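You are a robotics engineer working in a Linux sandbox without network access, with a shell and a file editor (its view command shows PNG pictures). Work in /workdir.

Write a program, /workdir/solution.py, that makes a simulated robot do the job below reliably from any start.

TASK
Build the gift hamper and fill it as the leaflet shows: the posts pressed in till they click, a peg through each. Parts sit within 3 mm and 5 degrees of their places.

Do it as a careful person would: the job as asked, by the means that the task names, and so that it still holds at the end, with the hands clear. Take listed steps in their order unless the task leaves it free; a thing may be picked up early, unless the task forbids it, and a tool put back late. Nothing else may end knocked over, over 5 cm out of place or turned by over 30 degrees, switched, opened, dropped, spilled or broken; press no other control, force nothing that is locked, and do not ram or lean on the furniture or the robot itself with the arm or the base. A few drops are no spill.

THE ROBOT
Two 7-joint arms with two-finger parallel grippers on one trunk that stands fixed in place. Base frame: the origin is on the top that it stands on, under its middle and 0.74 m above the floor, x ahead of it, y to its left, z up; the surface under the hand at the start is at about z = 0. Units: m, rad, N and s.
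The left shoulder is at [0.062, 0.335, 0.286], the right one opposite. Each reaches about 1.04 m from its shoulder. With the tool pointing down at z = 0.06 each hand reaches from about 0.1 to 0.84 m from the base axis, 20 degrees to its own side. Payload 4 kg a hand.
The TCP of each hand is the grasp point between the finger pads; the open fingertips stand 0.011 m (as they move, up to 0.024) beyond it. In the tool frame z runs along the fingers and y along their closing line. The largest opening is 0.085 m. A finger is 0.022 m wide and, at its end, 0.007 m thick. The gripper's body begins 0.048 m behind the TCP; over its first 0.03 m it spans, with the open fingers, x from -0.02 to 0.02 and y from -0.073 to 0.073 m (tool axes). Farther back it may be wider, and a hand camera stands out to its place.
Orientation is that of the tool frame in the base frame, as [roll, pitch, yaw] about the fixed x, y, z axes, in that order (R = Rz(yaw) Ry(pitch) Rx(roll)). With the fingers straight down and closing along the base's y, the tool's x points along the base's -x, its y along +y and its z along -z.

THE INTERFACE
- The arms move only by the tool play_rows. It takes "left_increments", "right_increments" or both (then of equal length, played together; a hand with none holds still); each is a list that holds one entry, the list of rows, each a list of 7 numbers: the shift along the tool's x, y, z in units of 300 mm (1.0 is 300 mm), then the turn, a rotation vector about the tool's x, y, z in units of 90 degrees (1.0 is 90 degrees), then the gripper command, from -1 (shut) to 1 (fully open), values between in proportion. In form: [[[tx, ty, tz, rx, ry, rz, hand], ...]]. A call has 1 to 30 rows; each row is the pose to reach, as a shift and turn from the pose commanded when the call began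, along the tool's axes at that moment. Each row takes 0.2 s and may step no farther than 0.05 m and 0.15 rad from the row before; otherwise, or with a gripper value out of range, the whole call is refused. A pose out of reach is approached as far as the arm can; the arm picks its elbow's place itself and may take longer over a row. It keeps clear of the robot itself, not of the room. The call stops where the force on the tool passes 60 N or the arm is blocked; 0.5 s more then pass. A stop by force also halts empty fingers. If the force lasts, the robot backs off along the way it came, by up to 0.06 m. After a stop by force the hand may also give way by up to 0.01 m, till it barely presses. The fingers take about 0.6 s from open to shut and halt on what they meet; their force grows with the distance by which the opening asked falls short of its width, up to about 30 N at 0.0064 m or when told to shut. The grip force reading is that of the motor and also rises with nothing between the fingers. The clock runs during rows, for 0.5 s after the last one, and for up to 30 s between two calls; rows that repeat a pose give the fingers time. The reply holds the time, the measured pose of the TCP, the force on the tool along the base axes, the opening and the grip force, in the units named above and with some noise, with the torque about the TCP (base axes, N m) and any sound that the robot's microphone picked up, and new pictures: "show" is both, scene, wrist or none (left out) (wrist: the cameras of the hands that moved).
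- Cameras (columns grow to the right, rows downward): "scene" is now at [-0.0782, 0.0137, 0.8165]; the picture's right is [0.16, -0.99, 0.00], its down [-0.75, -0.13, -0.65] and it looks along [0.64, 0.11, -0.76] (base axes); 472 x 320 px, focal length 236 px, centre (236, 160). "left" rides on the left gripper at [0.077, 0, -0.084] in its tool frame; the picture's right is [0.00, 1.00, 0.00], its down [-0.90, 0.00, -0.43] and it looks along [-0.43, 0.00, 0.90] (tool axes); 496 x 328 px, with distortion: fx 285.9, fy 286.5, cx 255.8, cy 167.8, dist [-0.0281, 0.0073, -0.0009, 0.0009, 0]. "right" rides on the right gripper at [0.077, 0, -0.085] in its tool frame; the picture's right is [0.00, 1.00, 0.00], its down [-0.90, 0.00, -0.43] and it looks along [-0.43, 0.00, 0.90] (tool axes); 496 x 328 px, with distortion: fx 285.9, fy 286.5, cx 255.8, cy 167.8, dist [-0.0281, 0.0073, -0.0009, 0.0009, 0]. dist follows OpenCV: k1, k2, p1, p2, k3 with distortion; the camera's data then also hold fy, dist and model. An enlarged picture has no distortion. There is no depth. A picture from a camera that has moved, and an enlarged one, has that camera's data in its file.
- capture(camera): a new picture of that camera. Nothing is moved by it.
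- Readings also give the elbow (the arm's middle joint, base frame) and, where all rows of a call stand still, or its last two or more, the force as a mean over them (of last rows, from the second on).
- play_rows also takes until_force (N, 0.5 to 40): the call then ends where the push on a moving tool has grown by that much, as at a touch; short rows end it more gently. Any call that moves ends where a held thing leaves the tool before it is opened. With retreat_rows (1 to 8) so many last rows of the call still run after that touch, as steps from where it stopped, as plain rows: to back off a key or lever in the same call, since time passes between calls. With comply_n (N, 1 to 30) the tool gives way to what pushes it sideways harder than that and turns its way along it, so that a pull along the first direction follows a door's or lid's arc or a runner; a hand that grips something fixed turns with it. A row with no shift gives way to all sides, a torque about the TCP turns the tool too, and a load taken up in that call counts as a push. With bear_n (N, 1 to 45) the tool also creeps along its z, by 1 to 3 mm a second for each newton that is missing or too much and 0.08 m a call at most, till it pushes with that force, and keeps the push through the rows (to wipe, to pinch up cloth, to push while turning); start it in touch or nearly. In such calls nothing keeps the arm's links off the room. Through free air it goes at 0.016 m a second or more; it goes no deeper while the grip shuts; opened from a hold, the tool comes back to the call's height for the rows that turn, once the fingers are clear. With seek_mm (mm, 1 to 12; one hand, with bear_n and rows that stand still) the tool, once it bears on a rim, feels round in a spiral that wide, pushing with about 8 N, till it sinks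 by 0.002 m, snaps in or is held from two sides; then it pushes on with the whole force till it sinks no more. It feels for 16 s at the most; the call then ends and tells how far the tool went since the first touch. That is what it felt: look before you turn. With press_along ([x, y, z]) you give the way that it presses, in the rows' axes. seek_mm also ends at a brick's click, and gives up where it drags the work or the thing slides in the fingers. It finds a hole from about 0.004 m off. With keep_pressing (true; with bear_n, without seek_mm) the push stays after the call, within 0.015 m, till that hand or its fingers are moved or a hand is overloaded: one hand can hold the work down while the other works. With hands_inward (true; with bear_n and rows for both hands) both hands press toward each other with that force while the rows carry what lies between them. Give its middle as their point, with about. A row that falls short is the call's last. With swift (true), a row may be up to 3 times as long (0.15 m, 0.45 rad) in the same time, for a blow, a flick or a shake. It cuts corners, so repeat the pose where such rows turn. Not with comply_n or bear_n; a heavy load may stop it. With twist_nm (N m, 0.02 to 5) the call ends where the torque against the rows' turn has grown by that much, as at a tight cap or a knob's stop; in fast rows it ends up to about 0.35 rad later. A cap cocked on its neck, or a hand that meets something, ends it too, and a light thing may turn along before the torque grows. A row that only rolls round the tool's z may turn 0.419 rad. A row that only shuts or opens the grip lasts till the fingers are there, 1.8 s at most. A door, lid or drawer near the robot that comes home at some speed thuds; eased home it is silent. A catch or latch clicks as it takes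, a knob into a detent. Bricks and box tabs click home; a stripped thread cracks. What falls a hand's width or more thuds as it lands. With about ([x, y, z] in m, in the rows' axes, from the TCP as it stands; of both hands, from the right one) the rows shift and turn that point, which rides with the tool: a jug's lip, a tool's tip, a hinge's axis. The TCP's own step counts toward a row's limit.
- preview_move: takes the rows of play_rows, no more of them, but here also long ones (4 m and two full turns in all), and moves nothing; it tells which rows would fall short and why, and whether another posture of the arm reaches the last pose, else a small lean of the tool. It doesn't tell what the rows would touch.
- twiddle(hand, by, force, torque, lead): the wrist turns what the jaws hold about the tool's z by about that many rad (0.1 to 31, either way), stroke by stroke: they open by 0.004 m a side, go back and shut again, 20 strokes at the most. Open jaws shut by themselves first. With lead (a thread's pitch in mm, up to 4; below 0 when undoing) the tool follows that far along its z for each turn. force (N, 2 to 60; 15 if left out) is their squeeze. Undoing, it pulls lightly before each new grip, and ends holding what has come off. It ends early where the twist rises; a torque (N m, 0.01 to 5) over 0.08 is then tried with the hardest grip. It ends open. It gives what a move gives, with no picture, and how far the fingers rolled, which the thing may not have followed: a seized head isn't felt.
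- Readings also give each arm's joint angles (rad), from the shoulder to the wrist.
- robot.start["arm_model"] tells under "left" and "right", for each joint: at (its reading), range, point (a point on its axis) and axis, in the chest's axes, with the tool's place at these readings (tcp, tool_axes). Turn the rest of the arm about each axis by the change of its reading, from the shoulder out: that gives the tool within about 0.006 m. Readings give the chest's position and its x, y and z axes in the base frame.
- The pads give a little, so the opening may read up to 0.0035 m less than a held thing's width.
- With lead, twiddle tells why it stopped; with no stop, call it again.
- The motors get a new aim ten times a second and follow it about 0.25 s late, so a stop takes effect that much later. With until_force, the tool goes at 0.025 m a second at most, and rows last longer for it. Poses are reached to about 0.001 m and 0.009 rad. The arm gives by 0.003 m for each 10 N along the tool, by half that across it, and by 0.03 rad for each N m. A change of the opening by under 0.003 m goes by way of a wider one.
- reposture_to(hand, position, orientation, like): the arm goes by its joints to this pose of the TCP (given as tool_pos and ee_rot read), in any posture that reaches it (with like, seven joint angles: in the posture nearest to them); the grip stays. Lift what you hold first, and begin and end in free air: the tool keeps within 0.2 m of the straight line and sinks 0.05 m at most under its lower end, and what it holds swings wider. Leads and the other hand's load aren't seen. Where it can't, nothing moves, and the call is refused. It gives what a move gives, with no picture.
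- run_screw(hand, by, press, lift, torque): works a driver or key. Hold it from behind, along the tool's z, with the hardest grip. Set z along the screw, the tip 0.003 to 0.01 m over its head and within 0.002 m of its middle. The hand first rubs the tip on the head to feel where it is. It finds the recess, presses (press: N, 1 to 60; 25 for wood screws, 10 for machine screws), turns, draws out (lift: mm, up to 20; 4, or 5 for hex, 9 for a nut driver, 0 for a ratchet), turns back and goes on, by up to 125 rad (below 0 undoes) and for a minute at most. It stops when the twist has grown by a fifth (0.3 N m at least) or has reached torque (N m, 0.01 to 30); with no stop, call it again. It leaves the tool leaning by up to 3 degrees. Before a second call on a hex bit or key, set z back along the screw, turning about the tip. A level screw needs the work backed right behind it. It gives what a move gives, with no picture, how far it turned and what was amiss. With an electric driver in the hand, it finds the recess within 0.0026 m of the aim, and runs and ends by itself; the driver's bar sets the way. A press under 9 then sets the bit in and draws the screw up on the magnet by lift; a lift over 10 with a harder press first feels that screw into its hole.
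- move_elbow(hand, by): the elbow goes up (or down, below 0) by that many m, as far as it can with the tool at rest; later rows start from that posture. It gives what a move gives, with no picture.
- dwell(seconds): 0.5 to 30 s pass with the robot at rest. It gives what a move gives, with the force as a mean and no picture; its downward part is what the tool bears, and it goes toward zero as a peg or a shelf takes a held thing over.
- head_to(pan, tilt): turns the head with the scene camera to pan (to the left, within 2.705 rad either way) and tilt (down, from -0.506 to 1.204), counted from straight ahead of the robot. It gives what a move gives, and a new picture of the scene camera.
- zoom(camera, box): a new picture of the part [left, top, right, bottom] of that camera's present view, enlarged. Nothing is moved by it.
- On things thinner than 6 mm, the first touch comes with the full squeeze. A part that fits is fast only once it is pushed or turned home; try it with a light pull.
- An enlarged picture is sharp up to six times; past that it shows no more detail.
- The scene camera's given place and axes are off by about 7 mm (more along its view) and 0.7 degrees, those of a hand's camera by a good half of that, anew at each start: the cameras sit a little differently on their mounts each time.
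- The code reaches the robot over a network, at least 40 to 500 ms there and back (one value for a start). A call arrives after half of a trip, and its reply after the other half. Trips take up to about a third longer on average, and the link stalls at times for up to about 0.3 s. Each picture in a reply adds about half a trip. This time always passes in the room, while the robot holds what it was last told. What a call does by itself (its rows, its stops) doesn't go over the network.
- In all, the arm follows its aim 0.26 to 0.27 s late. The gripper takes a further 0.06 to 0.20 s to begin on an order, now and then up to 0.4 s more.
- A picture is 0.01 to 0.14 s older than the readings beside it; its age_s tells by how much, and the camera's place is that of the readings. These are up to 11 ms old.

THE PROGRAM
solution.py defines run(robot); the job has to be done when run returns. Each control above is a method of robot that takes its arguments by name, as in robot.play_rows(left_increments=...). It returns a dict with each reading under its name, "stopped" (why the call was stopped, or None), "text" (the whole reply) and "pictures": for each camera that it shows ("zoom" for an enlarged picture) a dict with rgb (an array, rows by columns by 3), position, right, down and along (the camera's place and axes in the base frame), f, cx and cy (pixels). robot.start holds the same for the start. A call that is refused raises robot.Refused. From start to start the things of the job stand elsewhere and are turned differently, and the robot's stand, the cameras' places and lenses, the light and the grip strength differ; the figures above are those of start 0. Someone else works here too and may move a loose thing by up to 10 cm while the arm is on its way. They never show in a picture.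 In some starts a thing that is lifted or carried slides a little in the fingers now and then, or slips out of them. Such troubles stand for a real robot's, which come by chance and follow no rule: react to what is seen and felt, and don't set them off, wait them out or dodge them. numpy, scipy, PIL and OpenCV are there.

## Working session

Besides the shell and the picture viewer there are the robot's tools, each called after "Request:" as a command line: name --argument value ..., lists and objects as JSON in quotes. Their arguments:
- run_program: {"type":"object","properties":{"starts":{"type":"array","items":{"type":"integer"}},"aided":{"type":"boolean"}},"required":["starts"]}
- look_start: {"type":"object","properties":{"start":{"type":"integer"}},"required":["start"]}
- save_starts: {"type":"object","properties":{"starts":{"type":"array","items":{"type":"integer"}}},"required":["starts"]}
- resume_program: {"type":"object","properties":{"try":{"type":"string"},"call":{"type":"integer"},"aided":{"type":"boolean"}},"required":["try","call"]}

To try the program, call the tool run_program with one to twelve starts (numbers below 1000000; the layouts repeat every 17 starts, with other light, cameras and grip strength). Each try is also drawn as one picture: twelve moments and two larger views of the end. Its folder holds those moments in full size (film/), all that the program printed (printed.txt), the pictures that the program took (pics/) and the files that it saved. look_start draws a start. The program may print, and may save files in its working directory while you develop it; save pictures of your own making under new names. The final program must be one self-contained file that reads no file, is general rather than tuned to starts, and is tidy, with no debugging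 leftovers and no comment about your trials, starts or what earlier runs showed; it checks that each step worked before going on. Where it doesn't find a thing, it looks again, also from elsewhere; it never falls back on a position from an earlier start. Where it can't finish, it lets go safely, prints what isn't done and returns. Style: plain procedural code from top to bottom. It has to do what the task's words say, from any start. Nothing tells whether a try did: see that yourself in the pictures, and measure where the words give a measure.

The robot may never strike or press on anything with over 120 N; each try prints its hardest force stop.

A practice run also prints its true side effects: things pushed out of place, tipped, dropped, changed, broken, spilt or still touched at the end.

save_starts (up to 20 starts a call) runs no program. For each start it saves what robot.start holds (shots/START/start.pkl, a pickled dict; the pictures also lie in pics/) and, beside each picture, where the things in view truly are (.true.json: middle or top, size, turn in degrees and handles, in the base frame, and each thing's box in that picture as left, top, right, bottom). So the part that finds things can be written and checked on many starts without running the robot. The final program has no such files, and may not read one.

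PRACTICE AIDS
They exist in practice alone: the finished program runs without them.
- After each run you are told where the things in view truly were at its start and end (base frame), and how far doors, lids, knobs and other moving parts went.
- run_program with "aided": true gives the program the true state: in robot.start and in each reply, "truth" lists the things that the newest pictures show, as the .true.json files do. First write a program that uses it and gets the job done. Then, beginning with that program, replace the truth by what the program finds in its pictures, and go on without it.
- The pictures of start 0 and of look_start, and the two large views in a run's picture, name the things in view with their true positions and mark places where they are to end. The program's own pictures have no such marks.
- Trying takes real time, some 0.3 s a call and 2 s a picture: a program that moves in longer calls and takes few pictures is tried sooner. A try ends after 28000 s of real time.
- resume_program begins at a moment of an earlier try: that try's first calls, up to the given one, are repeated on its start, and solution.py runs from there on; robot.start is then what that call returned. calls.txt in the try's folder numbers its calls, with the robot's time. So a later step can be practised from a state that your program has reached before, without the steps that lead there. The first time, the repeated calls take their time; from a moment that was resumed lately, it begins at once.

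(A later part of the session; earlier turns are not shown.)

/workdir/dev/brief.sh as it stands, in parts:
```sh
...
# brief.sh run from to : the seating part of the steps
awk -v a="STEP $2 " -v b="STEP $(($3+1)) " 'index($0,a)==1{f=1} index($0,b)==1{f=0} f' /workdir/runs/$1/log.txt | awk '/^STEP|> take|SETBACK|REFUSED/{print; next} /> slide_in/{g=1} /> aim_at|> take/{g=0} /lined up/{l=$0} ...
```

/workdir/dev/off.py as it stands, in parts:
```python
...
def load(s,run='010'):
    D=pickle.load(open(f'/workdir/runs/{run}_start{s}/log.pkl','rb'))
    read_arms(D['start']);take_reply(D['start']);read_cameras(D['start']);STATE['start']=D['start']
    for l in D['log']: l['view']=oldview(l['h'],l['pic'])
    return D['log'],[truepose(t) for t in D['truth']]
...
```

```bash
cd /workdir; awk '/^STEP 10 /{c++} c==1' runs/016_start4/log.txt | grep -v zoom | sed 's/ j3=[-0-9.]*//; s/  */ /g' | cut -c1-200 | awk '/slide_in/{f=1} f' | head -70
```

```text
 > slide_in red bar
 #342 t=578 l n=6 {'until_force': 3} [573.4 128. 141. ] F [0.1, -0.5, -1.0] T [-0.01, -0.01, 0.0] o=42.8/22
 #343 t=580 l n=6 {'until_force': 6} [573.4 128. 127.9] F [-0.1, -0.3, -1.5] T [0.03, -0.01, -0.02] o=42.8/22
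 > let_go
 #344 t=581 l n=1 [573.5 128. 127.9] F [0.0, 0.0, -0.2] T [-0.01, 0.0, -0.01] o=47.2/0
 #345 t=583 l n=5 [572.4 128.4 189. ] F [0.4, 0.1, 0.3] T [-0.01, 0.0, 0.02] o=47.5/0
 > overview
 #346 t=584 l n=5 [575.2 102.9 228.7] F [-0.2, -0.9, 0.1] T [0.01, 0.04, -0.03] o=47.5/0
 #347 t=586 l n=1 [575.2 102.9 228.6] F [-0.3, -0.3, 0.0] T [0.0, -0.05, 0.03] o=85.4/0
 fit[212] hamper v[348] su=0.82 col=1.00 d=[ 0.66 -0.09 -0.27] [-1.2 0.5 -0.4] at [522.3 125.9 -0.3]
 fit[213] red bar v[348] su=0.62 col=0.84 d=[ 2.01 -0.16 -0.35] [ 0.1 -0.1 0.1] at [572.9 126.4 73.4]
 fit[214] red bar v[348] su=0.96 col=0.87 d=[-1.03 -0.62 -5.52] [ 1. 19.2 6.1] at [572.3 129.4 68.2]
 fit[215] red bar v[348] su=0.81 col=0.79 d=[ 1.11 0.82 -0.36] [-0.2 0. 0.5] at [574.4 126.3 90. ]
 fit[216] red bar v[348] su=0.73 col=0.74 d=[-4.98 0.59 -1.08] [-10.7 -12.4 -1.1] at [573.8 132.4 89.3]
 SEATED red bar miss=6.6 [-1.03 -0.62 -5.52] [ 1. 19.2 6.1]
 > touch_up red bar red bar
 > press_on
 #349 t=588 l n=1 [575.2 102.9 228.5] F [0.1, 0.1, 0.0] T [-0.02, -0.02, 0.01] o=0.0/17
 #350 t=590 l n=6 [571.9 147.2 147.4] F [0.0, -0.7, 0.0] T [0.0, 0.01, 0.0] o=0.0/18
 #351 t=591 l n=3 [571.6 145.9 123.4] F [-0.1, -0.5, 0.2] T [0.03, -0.01, 0.04] o=0.0/18
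 #352 t=592 l n=2 [571.3 146.6 122.4] F [0.2, -0.5, -0.4] T [0.0, 0.01, -0.03] o=0.0/18
 lined up [ 0.3 -0.07 0.1 ] [ 3.6 2. -0.4]
 #353 t=593 l n=3 {'until_force': 8} [571.5 146.4 121.9] F [-0.1, 0.9, 5.0] T [0.01, 0.01, 0.01] o=0.0/12
 #354 t=594 l n=3 [569.9 147. 144.6] F [0.9, 0.3, -0.2] T [0.0, 0.01, -0.02] o=0.0/18
 > overview
 #355 t=596 l n=6 [576. 103.1 228.1] F [-0.3, 0.5, 0.3] T [0.02, 0.02, 0.02] o=0.0/17
 #356 t=598 l n=1 [575.9 103.2 227.6] F [0.7, 0.2, 0.2] T [0.04, -0.01, -0.01] o=85.3/0
 fit[217] hamper v[357] su=0.81 col=1.00 d=[-0.42 0.26 -0.16] [-1. 0.1 -0.2] at [522.8 125.6 -0.2]
 fit[218] red bar v[357] su=0.60 col=0.85 d=[ 1.95 -0.13 -0.33] [ 0.1 -0.1 0.7] at [573.4 126.2 73.5]
 fit[219] red bar v[357] su=0.96 col=0.87 d=[-0.96 -0.6 -5.31] [ 3.7 19. 4.9] at [572.8 129.1 68.5]
 fit[220] red bar v[357] su=0.96 col=0.87 d=[ 0.18 0.41 -0.03] [-0.1 0.5 -0.8] at [572.7 129.3 68.2]
 fit[221] red bar v[357] su=0.96 col=0.88 d=[-0.23 0.39 -0.68] [-1. 10.1 -1.1] at [572.6 129.7 67.6]
 SEATED red bar miss=6.4 [-0.96 -0.6 -5.31] [ 3.7 19. 4.9]
 > touch_up red bar red bar
 > press_on
 #358 t=600 l n=1 [575.9 103.2 227.6] F [-0.7, -0.3, -0.1] T [0.0, 0.02, -0.01] o=0.0/18
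 #359 t=602 l n=6 [570.6 148.3 146.1] F [-0.6, -0.2, 0.5] T [0.0, -0.01, 0.02] o=0.0/18
 #360 t=603 l n=3 [571.9 145.4 122.7] F [-0.1, -0.1, -0.1] T [-0.01, -0.01, -0.01] o=0.0/18
 #361 t=604 l n=2 [572.1 146.7 123. ] F [0.2, -0.4, 0.0] T [-0.03, -0.03, -0.03] o=0.0/18
 lined up [-0.07 -0.43 -0.21] [ 0.6 -2. -0.7]
 #362 t=606 l n=4 {'until_force': 8} [572. 146.8 121.7] F [-0.2, 0.2, 2.3] T [-0.04, 0.0, 0.0] o=0.0/12
 #363 t=607 l n=3 [572. 146.1 145. ] F [0.5, 0.6, 0.3] T [0.0, 0.01, 0.0] o=0.0/18
 > overview
 #364 t=609 l n=6 [575.5 103.7 229. ] F [-0.1, -0.5, 0.6] T [-0.01, 0.0, -0.01] o=0.0/18
 #365 t=610 l n=1 [575.4 103.7 228.9] F [0.8, 0.1, -0.3] T [0.03, -0.03, 0.0] o=85.2/0
 fit[222] hamper v[366] su=0.83 col=1.00 d=[ 0.29 -0.18 -0.35] [-1.3 0.1 -0.2] at [522.5 125.8 -0.3]
 fit[223] red bar v[366] su=0.54 col=0.87 d=[ 0.85 -0.15 -0.3 ] [ 0.1 -0.4 0.6] at [573. 127.5 73.4]
 fit[224] red bar v[366] su=0.96 col=0.87 d=[-0.97 -0.64 -5.43] [ 0.3 16.5 5.6] at [572.4 129.3 68.2]
 fit[225] red bar v[366] su=0.96 col=0.87 d=[-0.15 -0.26 -0.18] [-0. -0.2 0.7] at [572.5 129.3 68.4]
 fit[226] red bar v[366] su=0.96 col=0.88 d=[-0.65 -0.33 -1.21] [-2.4 7.4 0.8] at [572.4 129.8 67.3]
 SEATED red bar miss=6.4 [-0.97 -0.64 -5.43] [ 0.3 16.5 5.6]
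 > touch_up red bar red bar
 > press_on
 #367 t=613 l n=1 [575.4 103.7 228.8] F [-1.3, 0.5, 0.7] T [-0.01, 0.01, -0.01] o=0.0/14
 #368 t=614 l n=6 [571.2 146.3 147.9] F [0.2, 0.9, 0.1] T [0.05, 0.01, -0.01] o=0.0/14
 #369 t=616 l n=3 [571.3 147. 122.2] F [0.3, 0.4, 1.2] T [-0.02, 0.01, 0.0] o=0.0/14
 lined up [-0.2 0.09 0.25] [ 0.6 -2. -0.8]
 #370 t=617 l n=3 {'until_force': 8} [571.6 147. 121.9] F [-2.0, 2.8, 5.4] T [-0.02, 0.03, -0.03] o=0.0/12
 #371 t=618 l n=3 [570.9 145.7 144. ] F [0.5, -0.2, 0.3] T [0.0, -0.02, -0.04] o=0.0/14
 > overview
 #372 t=620 l n=6 [574.1 103.2 227.9] F [-0.4, -0.2, 0.9] T [-0.01, -0.02, -0.02] o=0.0/14
 #373 t=621 l n=1 [574.1 103.2 227.9] F [-1.3, 0.6, 0.0] T [-0.01, -0.02, -0.01] o=85.3/0
 fit[227] hamper v[374] su=0.82 col=1.00 d=[-0.08 0.2 -0.04] [-1.4 -0. 0.1] at [522.6 125.6 -0. ]
 fit[228] red bar v[374] su=0.52 col=0.87 d=[ 0.83 -0.18 -0.32] [ 0. -0.4 0. ] at [573.1 127.3 73.6]
 fit[229] red bar v[374] su=0.96 col=0.87 d=[-0.91 -0.52 -5.26] [ 3.2 15.8 5.3] at [572.7 129. 68.7]
 fit[230] red bar v[374] su=0.96 col=0.87 d=[0.06 0.14 0.01] [-0. 0.6 0.1] at [572.6 129.2 68.2]
 fit[231] red bar v[374] su=0.96 col=0.87 d=[-0.31 0.16 -0.51] [0.5 9.7 0.1] at [572.6 129.6 67.7]
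 SEATED red bar miss=6.2 [-0.91 -0.52 -5.26] [ 3.2 15.8 5.3]
 > recover
 missing before []
```

```bash
cd /workdir && awk '/^STEP 7 /{c++} c>=1' runs/016_start9/log.txt | grep -v zoom | sed 's/ j3=[-0-9.]*//; s/  */ /g' | cut -c1-220 | head -90
```

```text
STEP 7 shallow tray call 219 cpu 53
 > choose shallow tray
 > overview
 #220 t=441 l n=18 [608.7 108.7 210.2] F [-0.7, 0.3, 0.1] T [-0.01, 0.01, -0.02] o=85.1/0
 fit[149] hamper v[221] su=0.91 col=1.00 d=[-0.18 0. -0.15] [-1.3 2.4 -0.2] at [550.7 135. -0.1]
 > take shallow tray left cost=0.0 open=26 grasp=[ 0. -59. 45.05] [ 0. 3141.6 0. ]
 #222 t=444 l n=1 [608.7 108.7 210.2] F [-0.3, -1.0, 0.3] T [0.02, 0.01, 0.02] o=26.6/0
 #223 t=446 l n=10 [582. -73.7 106.5] F [-0.2, -0.9, 0.4] T [-0.01, 0.04, -0.03] o=26.6/0
 fit[150] shallow tray v[224] su=0.97 col=0.93 d=[-1.09 0.88 -0. ] [-0. 0. 0.1] at [522.4 -83. -0. ]
 #225 t=449 l n=4 [580.5 -73.8 74.9] F [0.0, 0.1, -0.5] T [0.01, 0.01, -0.02] o=26.6/0
 fit[151] shallow tray v[226] su=0.94 col=0.91 d=[ 0.14 0.14 -0. ] [-0. 0. -0.4] at [522.2 -82.9 -0. ]
 #227 t=451 l n=2 [581.4 -74.9 74.3] F [1.4, -0.8, 0.2] T [0.03, 0.03, -0.01] o=26.6/0
 #228 t=452 l n=2 [581.2 -74.4 74.8] F [0.2, 0.2, 0.5] T [0.02, 0.02, 0.04] o=26.6/0
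 lined up [ 0.04 -0.58 0.25] [1.6 2. 0.1]
 #229 t=455 l n=10 {'until_force': 5} [580.2 -74.3 44.6] F [0.1, 0.5, 0.5] T [-0.01, -0.03, -0.01] o=26.6/0
 #230 t=456 l n=1 [580.3 -74.4 45.1] F [-0.2, -0.6, 0.6] T [-0.05, -0.04, 0.01] o=6.2/42
 #231 t=458 l n=7 [580.5 -73.7 105.2] F [0.2, -0.2, -0.4] T [0.02, 0.0, 0.0] o=0.0/34
 ! SETBACK in take the shallow tray slipped out of the fingers
 > recover
 missing before ['shallow tray']
 > survey
 #232 t=460 l n=28 [580.4 -73.3 104.6] F [-0.7, -0.2, 0.1] T [0.01, 0.05, -0.01] o=0.0/34 stopped in row 1 (left hand): the held thing left the tool; the commanded pose is now the measured one
 ! SETBACK in survey a move was stopped: stopped in row 1 (left hand): the held thing left the tool; the commanded pose is now the measured one
 ! SETBACK in recover a move was stopped: stopped in row 1 (left hand): the held thing left the tool; the commanded pose is now the measured one
 > recover
 missing before ['shallow tray']
 > survey
 #233 t=466 l n=28 [499.7 600.9 339.4] F [-0.7, 0.0, -0.2] T [-0.03, -0.02, 0.01] o=0.0/34
 #234 t=468 r n=7 [ 600.5 -380.1 249.5] F [-0.1, -0.7, -0.6] T [0.0, 0.03, 0.01] o=85.3/0
 #236 t=472 r n=11 [ 600.4 -142. 248.9] F [0.9, -0.2, -0.2] T [-0.01, 0.0, 0.02] o=85.3/0
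 #238 t=476 r n=15 [ 500. -450.7 343.3] F [0.4, -0.7, 0.1] T [0.0, 0.02, 0.02] o=85.3/0
 #239 t=478 l n=7 [599.8 599.3 249.9] F [-0.7, 0.2, -0.4] T [-0.01, 0.01, 0.04] o=0.0/35
 #240 t=481 l n=1 [599.8 599.5 249.7] F [-0.1, -0.3, 0.7] T [0.01, 0.01, -0.01] o=84.9/0
 #242 t=484 l n=10 [600.7 380.9 250.5] F [-1.0, -0.3, -0.4] T [0.01, 0.01, 0.01] o=84.9/0
 #244 t=488 l n=11 [600.6 120.3 249.7] F [0.3, -0.8, 0.3] T [-0.02, -0.01, 0.0] o=84.9/0
 missing after []
STEP 7 shallow tray call 245 cpu 59
 > choose shallow tray
 > overview
 #246 t=497 l n=18 [610.9 158.4 209.7] F [0.1, 0.0, -0.7] T [-0.03, -0.02, 0.05] o=84.9/0
 fit[152] hamper v[247] su=0.94 col=1.00 d=[ 0.13 0.11 -0.05] [ 0. 0.4 -0.7] at [550.7 135.2 -0. ]
 > take shallow tray left cost=0.0 open=26 grasp=[ 0. -59. 45.05] [3141.6 0. 0. ]
 #248 t=499 l n=1 [610.9 158.3 209.5] F [-0.8, 0.1, 0.3] T [-0.02, 0.01, 0.02] o=26.0/0
 #249 t=506 l n=28 [480.5 -85.6 104.9] F [-0.4, 0.1, -1.1] T [0.01, 0.01, -0.01] o=26.0/0
 #250 t=507 l n=2 [482. -85. 105.5] F [1.4, -0.2, 0.0] T [-0.02, -0.01, -0.01] o=26.0/0
 fit[153] shallow tray v[251] su=0.97 col=0.94 d=[ 1.32 -0.84 -0. ] [ 0. -0. -1.5] at [539.1 -79.2 -0. ]
 #252 t=510 l n=4 [480.9 -87.1 75.1] F [-0.4, 1.4, 0.6] T [-0.05, 0.0, -0.04] o=26.0/0
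 fit[154] shallow tray v[253] su=0.94 col=0.94 d=[-0.18 -0.02 0. ] [ 0. -0. -0.3] at [539. -79.1 -0. ]
 #254 t=511 l n=2 [480.8 -86.6 75. ] F [-0.2, -0.4, -0.4] T [0.0, -0.01, -0.03] o=26.0/0
 lined up [-0.02 -0.29 0.05] [ 3.6 3. -3.5]
 #255 t=514 l n=10 {'until_force': 5} [480.8 -86.5 45.2] F [-1.1, 0.5, 0.2] T [0.03, -0.01, -0.02] o=26.0/0
 #256 t=516 l n=1 [480.9 -86.5 45.5] F [0.5, 0.6, 0.5] T [0.06, 0.05, -0.01] o=6.0/42
 #257 t=518 l n=7 [480.1 -86.4 104.8] F [-0.2, 0.2, -1.9] T [-0.02, 0.08, 0.02] o=6.0/42
 fit[155] shallow tray v[258] su=0.84 col=0.93 d=[ 0.1 -0.08 0.04] [-0.9 -1.8 -1.6] at [537.7 -79.6 59.2]
 fit[156] shallow tray v[258] su=0.86 col=0.93 d=[ 0.47 -0.14 1.04] [ -0.6 -11.7 -1.4] at [537.7 -79.9 60.2]
 fit[157] shallow tray v[258] su=0.84 col=0.92 d=[ 0.43 -0.14 1.56] [ -0.3 -10.9 -1.6] at [537.7 -79.9 60.7]
 LOAD moved 0.1mm 3mrad [ 0.1 -0.08 0.04] [-0.9 -1.8 -1.6]
 > seat_part shallow tray
 > aim_at_seat shallow tray
 #259 t=521 l n=28 [503.7 -62.9 155.6] F [0.8, -0.4, 0.1] T [-0.06, 0.03, -0.01] o=0.0/34 stopped in row 7 (left hand): the held thing left the tool; the commanded pose is now the measured one
 ! SETBACK in aim_at_seat the shallow tray slipped out of the fingers
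 ! SETBACK in seat_part the shallow tray slipped out of the fingers
 > recover
 missing before ['shallow tray']
 > survey
 #260 t=527 l n=26 [497.5 599.6 339.6] F [0.7, 0.4, 0.3] T [-0.01, 0.0, -0.02] o=0.0/34
 #261 t=532 r n=19 [580.2 -0.5 339. ] F [-0.6, 0.3, -0.3] T [0.02, -0.01, 0.01] o=85.3/0
 #263 t=536 r n=12 [ 580.3 -281.1 339.4] F [0.3, 0.4, -0.3] T [0.0, -0.01, -0.01] o=85.3/0
 #265 t=539 r n=9 [ 499.3 -451.1 339.4] F [-0.7, 0.8, -0.4] T [-0.02, -0.02, -0.01] o=85.3/0
 #266 t=541 l n=7 [580.5 520.6 341.1] F [-0.6, -0.2, -0.2] T [0.0, 0.01, 0.03] o=0.0/34
 #267 t=543 l n=1 [580.4 520.7 341. ] F [-0.1, 0.4, 1.1] T [0.0, 0.0, 0.02] o=84.7/0
 #269 t=546 l n=11 [581.6 259.7 341.2] F [0.1, -0.3, -0.3] T [-0.02, 0.01, 0.01] o=84.7/0
 missing after ['shallow tray']
STEP 7 shallow tray call 270 cpu 64
 > choose shallow tray
 ! SETBACK in choose no shallow tray was found
 > recover
 missing before ['shallow tray']
 > survey
 #271 t=554 l n=14 [500.9 601.1 340. ] F [-0.2, 0.5, -0.6] T [0.02, 0.03, 0.01] o=84.7/0
 #272 t=557 r n=8 [ 600.9 -381.2 251. ] F [0.4, 0.6, 0.3] T [0.0, 0.01, -0.01] o=85.3/0
 #274 t=560 r n=11 [ 600.4 -139.6 250.3] F [-0.6, 0.7, 0.4] T [0.01, 0.0, 0.0] o=85.3/0
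 #276 t=565 r n=15 [ 497.4 -451.8 339.1] F [-0.7, -0.7, 0.1] T [0.02, 0.02, 0.0] o=85.3/0
 #277 t=567 l n=7 [599.6 600.7 249.4] F [-0.4, 0.1, 0.2] T [0.04, -0.03, -0.02] o=84.7/0
 #279 t=570 l n=10 [599.5 380.8 250.2] F [-0.3, 0.6, -0.4] T [0.0, -0.02, -0.01] o=84.7/0
 #281 t=574 l n=11 [601.2 119. 249. ] F [0.3, 0.2, -1.3] T [0.01, -0.02, -0.02] o=84.7/0
 missing after ['shallow tray']
STEP 7 shallow tray call 282 cpu 68
 > choose shallow tray
 ! SETBACK in choose no shallow tray was found
```

```bash
cd /workdir && cat dev/show.py dev/off.py; ls runs/016_start9 runs/016_start9/film | head -40; python3 - <<'E'
import pickle,cv2,numpy as np
d=pickle.load(open('runs/016_start9/log.pkl','rb'))
print(sorted(d['views'])[-14:])
ims=[d['views'][n]['image'][...,::-1] for n in (262,264,275,281) if n in d['views']]
print(len(ims))
cv2.imwrite('pics/a.png',np.vstack([np.hstack(ims[:2]),np.hstack((ims[2:]+ims)[:2])]))
E
```

```text
# usage: show.py run out k fit[:viewindex] ...
exec(open('/workdir/dev/off.py').read())
run,k=sys.argv[1],float(sys.argv[2]);D=pickle.load(open(f'/workdir/runs/{run}/log.pkl','rb'));STATE.update(D['state'])
ims=[]
for a in sys.argv[3:]:
    if a[0]=='v':
        v=D['views'][int(a[1:])];ims.append(cv2.resize(v['image'][...,::-1],None,fx=k,fy=k,interpolation=cv2.INTER_CUBIC));continue
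    n,_,j=a.partition(':');j=int(j or 0);f=D['fits'][int(n)]
    v={**D['views'][f['views'][j]],'blockers':f['blockers'][j]};v['image']=v['image'].astype(np.float32)
    if f['shape'] is not None: SHAPES['hamper']=f['shape']
    ims.append(overlay(v,[(f['kind'],f['pose'])],k,f['others']))
c=2 if len(ims)>1 and k>1 else min(3,len(ims))
while len(ims)%c: ims.append(ims[0]*0)
ims=[cv2.resize(i,ims[0].shape[1::-1]) for i in ims]
cv2.imwrite('/workdir/pics/a.png',np.vstack([np.hstack(ims[i:i+c]) for i in range(0,len(ims),c)]))
import pickle,glob,sys,time
for f in sorted(glob.glob('/workdir/src/*.py')): exec(compile(open(f).read(),f,'exec'))
np.set_printoptions(suppress=True,linewidth=200)
NAMES={'hamper plinth':'plinth','deep hamper tray':'deep tray','shallow hamper tray':'shallow tray','long notched divider':'long divider','short notched divider':'short divider','plain divider':'plain divider','small dark honey jar':'dark jar','small pale honey jar':'pale jar','red tea bar':'red bar','green tea bar':'green bar','blue tea bar':'blue bar','hamper lid':'lid','bamboo peg':'peg','hamper handle rail':'rail'}
def truepose(t):
    k=NAMES.get(t['name'],t['name'])
    return k,flat(t['centre'][0],t['centre'][1],t['foot_top_z'][0],np.radians(t['yaw']+(90 if 'bar' in k else 0)))
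def oldview(h,pic):
    v=as_view(h,pic)
    if 'dist' in pic:
        lens,plain=(np.array([[pic["f"],0,v['middle'][0]],[0,f,v['middle'][1]],[0,0,1]]) for f in (pic["fy"],pic["f"]))
        v['image']=cv2.undistort(v['image'],lens,np.array(pic["dist"]),None,plain)
    v['blockers']=blockers(h,v['tool']);return v
def load(s,run='010'):
    D=pickle.load(open(f'/workdir/runs/{run}_start{s}/log.pkl','rb'))
    read_arms(D['start']);take_reply(D['start']);read_cameras(D['start']);STATE['start']=D['start']
    for l in D['log']: l['view']=oldview(l['h'],l['pic'])
    return D['log'],[truepose(t) for t in D['truth']]
def overlay(view,parts,k=2,others=(),col=(255,0,255)):
    im=cv2.resize(np.clip(view['image'],0,255).astype(np.uint8)[...,::-1],None,fx=k,fy=k,interpolation=cv2.INTER_CUBIC)
    for i,(kind,p) in enumerate(parts):
        s=edge_samples(kind,p,view,list(others)+[q for j,q in enumerate(parts) if j!=i])
        for u in s['at']: cv2.circle(im,tuple(np.rint(((u+0.5)*k-0.5)*16).astype(int).tolist()),8,col,-1,cv2.LINE_AA,4)
    return im
runs/016_start9:
calls.txt
film
film.png
leaf.png
log.pkl
log.txt
pics
printed.txt
solution.py

runs/016_start9/film:
00_0s.png
01_30s.png
02_86s.png
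03_110s.png
04_140s.png
05_175s.png
06_209s.png
07_260s.png
08_326s.png
09_403s.png
10_506s.png
11_609s.png
[258, 262, 264, 268, 270, 273, 275, 278, 280, 282, 285, 287, 290, 292]
3
```

View /workdir/pics/a.png

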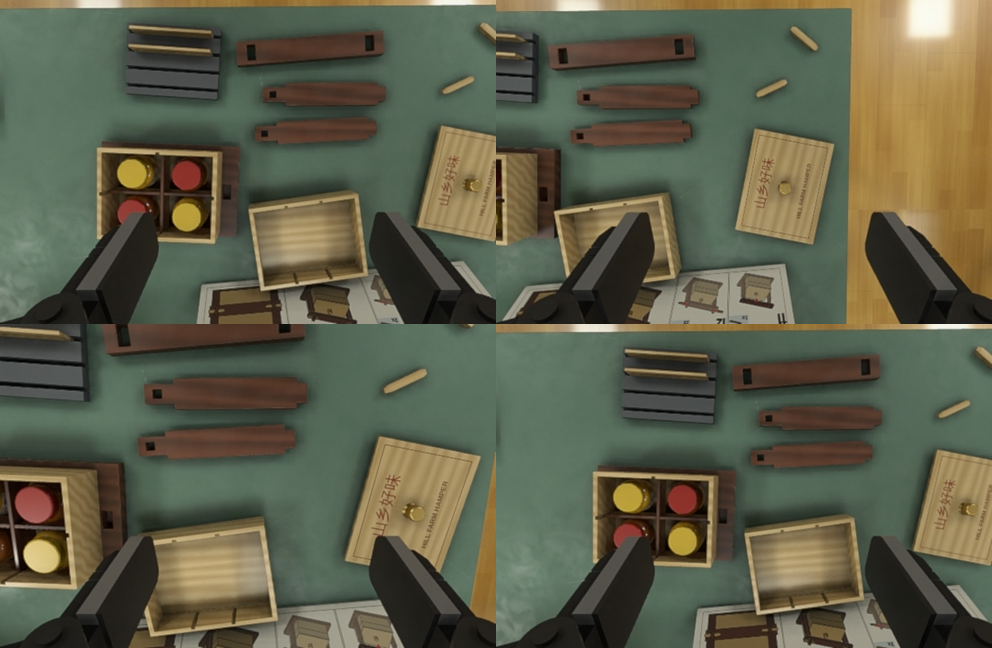

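```bash
cd /workdir && cat > dev/lg.sh <<'E'
#!/bin/bash
# lg.sh run from_call to_call [width]: the log between two calls, without the simple fits
awk -v a=$2 -v b=$3 '/^ +#[0-9]+/{n=substr($1,2)+0} n>=a&&n<=b' /workdir/runs/$1/log.txt | grep -v zoom | sed "s/ j3=[-0-9.]*//; s/  */ /g; s/'until_force'/uf/; s/; the commanded pose is now the measured one//" | cut -c1-${4:-190}
E
chmod +x dev/lg.sh; grep -nE "STEP 7|SETBACK" runs/016_start16/log.txt | head -12; awk '/^STEP 7 /{c++} c==1' runs/016_start16/log.txt | grep -vE "zoom|fit\[" | sed 's/ j3=[-0-9.]*//; s/  */ /g' | cut -c1-200 | head -75
```

```text
440:STEP 7 shallow tray call 201 cpu 49
585: ! SETBACK in seat_part the shallow tray did not go in
616:STEP 7 shallow tray call 286 cpu 58
645: ! SETBACK in aim_at_seat the shallow tray slipped out of the fingers
646: ! SETBACK in seat_part the shallow tray slipped out of the fingers
664:STEP 7 shallow tray call 314 cpu 63
666: ! SETBACK in choose no shallow tray was found
681:STEP 7 shallow tray call 324 cpu 67
683: ! SETBACK in choose no shallow tray was found
700:STEP 7 shallow tray call 336 cpu 70
702: ! SETBACK in choose no shallow tray was found
717:STEP 7 shallow tray call 346 cpu 75
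STEP 7 shallow tray call 201 cpu 49
 > choose shallow tray
 > overview
 #202 t=361 l n=18 [583.9 122.6 210.3] F [-0.2, -0.2, 0.5] T [0.0, 0.01, 0.01] o=84.9/0
 > take shallow tray left cost=0.0 open=26 grasp=[ 0. -59. 45.05] [ 0. 3141.6 0. ]
 #204 t=362 l n=1 [584. 122.7 210.4] F [-0.4, 0.0, -0.2] T [-0.01, -0.01, 0.04] o=26.3/0
 #205 t=365 l n=11 [ 573.3 -111.4 104.6] F [0.7, -0.1, -0.4] T [0.0, 0.01, -0.03] o=26.3/0
 #207 t=367 l n=3 [ 573.3 -112.2 75.1] F [-0.2, -0.1, 0.2] T [-0.02, -0.01, -0.01] o=26.3/0
 #209 t=368 l n=2 [ 573. -112.2 74.7] F [-0.5, -0.2, -0.5] T [-0.03, 0.01, 0.0] o=26.3/0
 #210 t=369 l n=2 [ 573. -112.2 74.7] F [0.6, 0.5, -0.5] T [0.01, 0.05, 0.01] o=26.3/0
 #211 t=370 l n=2 [ 572.2 -111.1 75.4] F [0.6, 0.2, 0.2] T [-0.01, -0.01, 0.0] o=26.3/0
 lined up [-0.36 0.07 -0.35] [-3.6 0. -0.6]
 #212 t=373 l n=11 {'until_force': 5} [ 571.8 -111.1 44.7] F [0.0, 0.1, -0.3] T [0.02, -0.02, 0.01] o=26.3/0
 #213 t=374 l n=1 [ 571.8 -111.2 45.2] F [0.7, 0.6, -0.2] T [-0.02, -0.05, 0.01] o=5.9/37
 #214 t=376 l n=7 [ 572.6 -111.6 105.2] F [0.4, 0.3, -1.6] T [0.02, -0.11, -0.01] o=5.9/37
 LOAD moved 0.3mm 1mrad [-0.28 0.01 -0.05] [-0.2 -0.6 0.7]
 > seat_part shallow tray
 > aim_at_seat shallow tray
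 #216 t=380 l n=11 [590.2 147.9 151.5] F [0.3, 1.0, -2.0] T [-0.02, -0.07, 0.01] o=5.9/37
 LOAD moved 0.2mm 1mrad [ 0.14 -0. -0.11] [-0.1 -0.7 0.2]
 #218 t=382 l n=4 [590.1 148.4 119. ] F [-0.6, 0.6, -1.3] T [-0.04, -0.09, 0.03] o=5.9/37
 LOAD moved 0.1mm 1mrad [ 0.03 -0. -0.1 ] [-0.1 -0.7 0.1]
 #220 t=384 l n=2 [590.3 148.8 117.8] F [-0.7, -0.2, -1.4] T [0.05, -0.08, 0.05] o=5.9/37
 #221 t=385 l n=2 [589.5 148.5 117. ] F [-0.4, 0.2, -0.7] T [-0.03, -0.1, 0.0] o=5.9/37
 lined up [ 0.05 -0.13 0.01] [2.7 3.9 1. ]
 > slide_in shallow tray
 #222 t=386 l n=5 {'until_force': 3} [589.3 148.6 115.1] F [0.6, 0.0, -1.7] T [0.05, -0.12, 0.02] o=5.9/37 stopped in row 5 (left hand): UF
 #223 t=387 l n=2 [589.4 148.8 121.9] F [-0.6, -0.9, -1.9] T [-0.01, -0.1, -0.01] o=5.9/37
 > aim_at_seat shallow tray
 #224 t=389 l n=4 [589.6 148.6 151.5] F [0.6, 0.1, -1.3] T [-0.03, -0.06, 0.01] o=5.9/36
 LOAD moved 0.1mm 1mrad [-0.01 -0.02 -0.1 ] [-0.1 -0.7 0.3]
 #226 t=391 l n=4 [590.5 148.6 120.7] F [0.4, -0.2, -1.4] T [-0.06, -0.1, 0.03] o=5.9/37
 LOAD moved 0.2mm 2mrad [ 0.1 0.03 -0.22] [-0.5 -1.9 0.2]
 #228 t=393 l n=2 [590.7 148.1 117.3] F [0.6, 0.5, -1.4] T [-0.02, 0.08, 0.06] o=5.9/37
 #229 t=394 l n=2 [589.4 148.4 117.3] F [2.3, 0.3, 0.2] T [0.29, -0.03, -0.03] o=5.9/37
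 lined up [ 0.17 -0.03 0. ] [ 4.3 -2.9 0.4]
 > slide_in shallow tray
 #230 t=395 l n=5 {'until_force': 3} [589.4 148.4 117.1] F [0.2, 1.4, 0.1] T [0.05, -0.03, -0.04] o=5.9/37 stopped in row 4 (left hand): UF
 #231 t=396 l n=2 [589.4 148.2 122.6] F [-0.4, 0.3, -1.7] T [-0.04, -0.14, 0.0] o=5.9/37
 > aim_at_seat shallow tray
 #232 t=398 l n=4 [589.3 149. 152.6] F [0.1, 0.6, -2.1] T [-0.02, -0.07, -0.03] o=5.9/37
 LOAD moved 0.2mm 2mrad [ 0.05 -0.01 -0.2 ] [-0.4 -1.8 0.5]
 #234 t=400 l n=4 [589.3 148.5 119.7] F [0.8, 0.5, -2.0] T [0.05, -0.11, 0.03] o=5.9/37
 LOAD moved 0.2mm 1mrad [ 0.04 -0.06 -0.16] [-0.2 -1.4 0.4]
 #236 t=402 l n=2 [590.7 148.1 118.4] F [0.3, 0.6, -0.8] T [0.01, -0.05, 0.0] o=5.9/37
 #237 t=403 l n=2 [589.9 148.4 117.9] F [1.0, 0.0, -0.6] T [0.16, 0.02, -0.01] o=5.9/37
 #238 t=404 l n=2 [589.5 148.5 118. ] F [2.7, 0.9, -0.4] T [0.12, -0.06, 0.01] o=5.9/37
 #239 t=405 l n=2 [589.5 148.4 118. ] F [2.7, 1.3, 0.1] T [0.11, -0.07, 0.0] o=5.9/38
 #240 t=406 l n=2 [589.4 148.4 118. ] F [2.6, 0.0, -0.6] T [0.09, -0.03, 0.0] o=5.9/37
 lined up [ 0.17 -0.08 -0.35] [ 2.7 0. -2.5]
 > slide_in shallow tray
 #241 t=407 l n=6 {'until_force': 3} [589.4 148.4 117.8] F [1.3, 0.2, -1.2] T [0.1, -0.1, 0.01] o=5.9/38 stopped in row 4 (left hand): UF
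 #242 t=424 l n=3 {'bear_n': 8, 'press_along': [-0.01, 0.0, 1.0], 'seek_mm': 2} [588.9 148.2 117.3] F [1.8, -3.5, 7.7] T [0.15, -0.02, 0.39] o=5.9/37 the left tool went since the first touch: [-0.0003
 #243 t=425 l n=2 [589. 149.9 117.6] F [3.0, -3.9, -0.6] T [0.04, -0.17, 0.11] o=5.9/37
 > aim_at_seat shallow tray
 #244 t=427 l n=4 [587.7 150.6 152.6] F [-0.7, 0.1, -2.1] T [-0.04, -0.09, 0.01] o=5.9/37
 LOAD moved 0.2mm 2mrad [ 0.09 0.06 -0.21] [-0.7 -2.1 -0.5]
 #246 t=429 l n=4 [589.4 148.4 119.8] F [-1.9, 0.8, -2.1] T [-0.01, -0.04, -0.1] o=5.9/37
 LOAD moved 0.3mm 3mrad [ 0.2 -0.02 -0.19] [-0.5 -1.9 -1.8]
 #248 t=431 l n=2 [590.4 149.1 119. ] F [-3.0, 0.5, -0.9] T [-0.06, 0.11, -0.22] o=5.9/37
 #249 t=432 l n=2 [590.9 147.8 117.5] F [-0.7, 0.4, -1.3] T [-0.07, -0.04, -0.05] o=5.9/37
 #250 t=433 l n=2 [589.8 148.7 117.3] F [0.5, -1.2, -0.3] T [-0.11, 0.02, 0.06] o=5.9/37
 #251 t=434 l n=2 [589.9 148.7 118. ] F [0.0, -0.6, -0.9] T [-0.02, -0.13, 0.01] o=5.9/38
 #252 t=435 l n=2 [589.7 148.8 117.7] F [2.6, 0.1, -0.6] T [-0.02, -0.12, 0.05] o=5.9/36
 lined up [-0.21 -0.08 0.09] [-1.4 1.1 0.3]
 > slide_in shallow tray
 #253 t=437 l n=5 {'until_force': 3} [589.6 148.4 117.4] F [0.7, -0.5, -0.6] T [0.06, -0.16, 0.03] o=5.9/37 stopped in row 4 (left hand): UF
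 #254 t=454 l n=3 {'bear_n': 8, 'press_along': [-0.01, -0.01, 1.0], 'seek_mm': 2} [590. 148.1 116.9] F [-2.4, 0.4, 6.3] T [0.12, 0.03, -0.25] o=5.9/37 the left tool went since the first touch: [0.0004
 #255 t=455 l n=2 [590.6 148.9 117.1] F [-0.8, -1.8, -1.7] T [-0.12, -0.01, -0.01] o=5.9/37
 > aim_at_seat shallow tray
 #256 t=456 l n=4 [590. 149.3 153.1] F [0.1, 0.6, -1.3] T [-0.03, -0.13, -0.01] o=5.9/38
 LOAD moved 0.2mm 2mrad [ 0.03 -0.07 -0.19] [-0.3 -1.6 0.8]
 #258 t=458 l n=4 [589.8 148.6 120.5] F [-0.3, 0.4, -2.8] T [-0.03, -0.07, -0.04] o=5.9/37
 LOAD moved 0.2mm 2mrad [ 0.05 -0.01 -0.18] [-0.3 -1.5 0.2]
 #260 t=460 l n=2 [589.6 148.4 118.3] F [-0.4, -0.1, -2.0] T [-0.01, -0.07, 0.01] o=5.9/37
```

```bash
cd /workdir && dev/lg.sh 016_start16 202 230 170 | grep -E "fit\[|#21[3-9]|#22"; dev/lg.sh 016_start16 296 304 | grep -v fit
```

```text
 fit[133] hamper v[203] su=0.95 col=1.00 d=[ 0.14 0.82 -0.09] [-1. 0.7 0.6] at [532. 161.1 -0.1]
 fit[134] shallow tray v[206] su=0.96 col=0.94 d=[ 0.79 0.77 -0. ] [ 0. 0. -1.2] at [ 513.5 -115. -0. ]
 fit[135] shallow tray v[208] su=0.93 col=0.93 d=[0.19 0.07 0. ] [ 0. -0. 0.9] at [ 513.4 -114.8 0. ]
 #213 t=374 l n=1 [ 571.8 -111.2 45.2] F [0.7, 0.6, -0.2] T [-0.02, -0.05, 0.01] o=5.9/37
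 #214 t=376 l n=7 [ 572.6 -111.6 105.2] F [0.4, 0.3, -1.6] T [0.02, -0.11, -0.01] o=5.9/37
 fit[136] shallow tray v[215] su=0.91 col=0.92 d=[-0.28 0.01 -0.05] [-0.2 -0.6 0.7] at [ 513.2 -115. 60.2]
 fit[137] shallow tray v[215] su=0.93 col=0.92 d=[-0.02 0.03 -0.14] [-1. -8.7 1.7] at [ 513.2 -114.8 60.1]
 fit[138] shallow tray v[215] su=0.93 col=0.92 d=[ 0.13 0.05 -0.02] [ -0.8 -13. 2. ] at [ 513.2 -114.6 60.2]
 #216 t=380 l n=11 [590.2 147.9 151.5] F [0.3, 1.0, -2.0] T [-0.02, -0.07, 0.01] o=5.9/37
 fit[139] shallow tray v[217] su=0.91 col=0.91 d=[ 0.14 -0. -0.11] [-0.1 -0.7 0.2] at [531.8 160.5 106.5]
 fit[140] shallow tray v[217] su=0.92 col=0.92 d=[ 0.18 0.02 -1.07] [ 0.2 -1.9 0.2] at [531.8 160.5 105.5]
 fit[141] shallow tray v[217] su=0.93 col=0.92 d=[-0.15 -0.03 -2.85] [-0.1 6.4 -0.6] at [531.8 160.2 103.8]
 #218 t=382 l n=4 [590.1 148.4 119. ] F [-0.6, 0.6, -1.3] T [-0.04, -0.09, 0.03] o=5.9/37
 fit[142] shallow tray v[219] su=0.91 col=0.91 d=[ 0.03 -0. -0.1 ] [-0.1 -0.7 0.1] at [532.2 161.7 73.6]
 fit[143] shallow tray v[219] su=0.92 col=0.91 d=[ 0.05 0.01 -0.89] [ 0.1 -1.2 0.1] at [532.2 161.8 72.8]
 fit[144] shallow tray v[219] su=0.93 col=0.92 d=[-0.27 -0.03 -2.55] [-0.1 6.7 -0.8] at [532.2 161.4 71.2]
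 fit[145] hamper v[203, 217, 219] su=0.91 col=1.00 d=[-0.01 -0.22 0.09] [-2.5 0.8 0.8] at [532.2 161.1 0.1]
 fit[146] deep tray v[203, 217, 219] su=0.94 col=0.78 d=[-0.09 0.21 -0.15] [ 0.1 0.4 -1.4] at [531.9 161.1 10.9]
 #220 t=384 l n=2 [590.3 148.8 117.8] F [-0.7, -0.2, -1.4] T [0.05, -0.08, 0.05] o=5.9/37
 #221 t=385 l n=2 [589.5 148.5 117. ] F [-0.4, 0.2, -0.7] T [-0.03, -0.1, 0.0] o=5.9/37
 #222 t=386 l n=5 {uf: 3} [589.3 148.6 115.1] F [0.6, 0.0, -1.7] T [0.05, -0.12, 0.02] o=5.9/37 stopped in row 5 (left hand): UF
 #223 t=387 l n=2 [589.4 148.8 121.9] F [-0.6, -0.9, -1.9] T [-0.01, -0.1, -0.01] o=5.9/37
 #224 t=389 l n=4 [589.6 148.6 151.5] F [0.6, 0.1, -1.3] T [-0.03, -0.06, 0.01] o=5.9/36
 fit[147] shallow tray v[225] su=0.91 col=0.92 d=[-0.01 -0.02 -0.1 ] [-0.1 -0.7 0.3] at [530.7 161.2 106.7]
 fit[148] shallow tray v[225] su=0.92 col=0.92 d=[ 0.04 0. -0.93] [ 0.1 -2.2 0.3] at [530.7 161.3 105.8]
 fit[149] shallow tray v[225] su=0.93 col=0.92 d=[-0.28 -0.05 -2.6 ] [-0.1 6.1 -0.5] at [530.6 161. 104.2]
 #226 t=391 l n=4 [590.5 148.6 120.7] F [0.4, -0.2, -1.4] T [-0.06, -0.1, 0.03] o=5.9/37
 fit[150] shallow tray v[227] su=0.87 col=0.91 d=[ 0.1 0.03 -0.22] [-0.5 -1.9 0.2] at [532.3 161.8 74.6]
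 fit[151] shallow tray v[227] su=0.91 col=0.92 d=[ 0.42 0.05 -2.39] [ -0.3 -10.8 0.5] at [532.4 162.1 72.4]
 fit[152] shallow tray v[227] su=0.91 col=0.92 d=[ 0.01 -0.03 -4.91] [-0.9 0. -0.6] at [532.3 161.6 69.9]
 fit[153] hamper v[203, 225, 227] su=0.91 col=1.00 d=[-0. -0. 0.12] [-2.5 0.9 0.1] at [532.2 161.1 0.1]
 fit[154] deep tray v[203, 225, 227] su=0.93 col=0.78 d=[-0.09 0.21 -0.17] [ 0.1 0.4 -1.5] at [531.9 161. 10.9]
 #228 t=393 l n=2 [590.7 148.1 117.3] F [0.6, 0.5, -1.4] T [-0.02, 0.08, 0.06] o=5.9/37
 #229 t=394 l n=2 [589.4 148.4 117.3] F [2.3, 0.3, 0.2] T [0.29, -0.03, -0.03] o=5.9/37
 #296 t=534 l n=2 [ 572.5 -111.8 74.7] F [0.0, -0.1, -0.2] T [-0.02, 0.0, 0.03] o=25.9/0
 lined up [0.48 0.03 0.35] [-0.4 -0. 0.3]
 #297 t=537 l n=10 {uf: 5} [ 571.7 -111.3 44.8] F [0.4, 0.1, -0.5] T [-0.01, 0.0, 0.0] o=25.9/0
 #298 t=538 l n=1 [ 571.7 -111.4 45.3] F [-0.5, -0.2, 1.0] T [-0.09, -0.03, -0.04] o=6.2/37
 #299 t=540 l n=7 [ 572.4 -110.9 104.5] F [-0.2, -0.4, -0.9] T [-0.03, -0.09, 0.03] o=6.2/37
 LOAD moved 0.3mm 1mrad [-0.3 0.02 -0. ] [-0.2 -0.2 0.8]
 > seat_part shallow tray
 > aim_at_seat shallow tray
 #301 t=544 l n=11 [591.2 148.6 152.2] F [-1.2, 1.1, 0.2] T [0.03, -0.03, 0.01] o=0.1/30 stopped in row 11 (left hand): the held thing left the tool
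 ! SETBACK in aim_at_seat the shallow tray slipped out of the fingers
 ! SETBACK in seat_part the shallow tray slipped out of the fingers
 > recover
 missing before ['shallow tray']
 > survey
 #302 t=548 l n=20 [498.6 600. 341. ] F [0.8, 0.6, 0.0] T [-0.01, -0.01, 0.0] o=0.1/31
 #303 t=550 r n=8 [ 600.4 -379.9 249.5] F [0.8, 0.6, -0.6] T [-0.01, -0.02, 0.0] o=85.4/0
```

```bash
cd /workdir && export OMP_NUM_THREADS=1 OPENBLAS_NUM_THREADS=1 && python3 dev/show.py 016_start16 1.2 136 139 142 150; python3 - <<'E'
import json,glob
f=sorted(glob.glob('/workdir/shots/16/pics/*scene.true.json') or glob.glob('/workdir/shots/*/pics/*scene.true.json'))[0]
d=json.load(open(f)); d=d if isinstance(d,list) else d.get('things',d)
print(d[2] if isinstance(d,list) else str(d)[:600])
E
```

```text
{'name': 'shallow hamper tray', 'centre': [0.514, -0.115, 0.021], 'size': [0.16, 0.124, 0.041], 'yaw': -87.0, 'tilt': 0, 'foot_top_z': [0.0, 0.041], 'box': [279, 166, 323, 201]}
```

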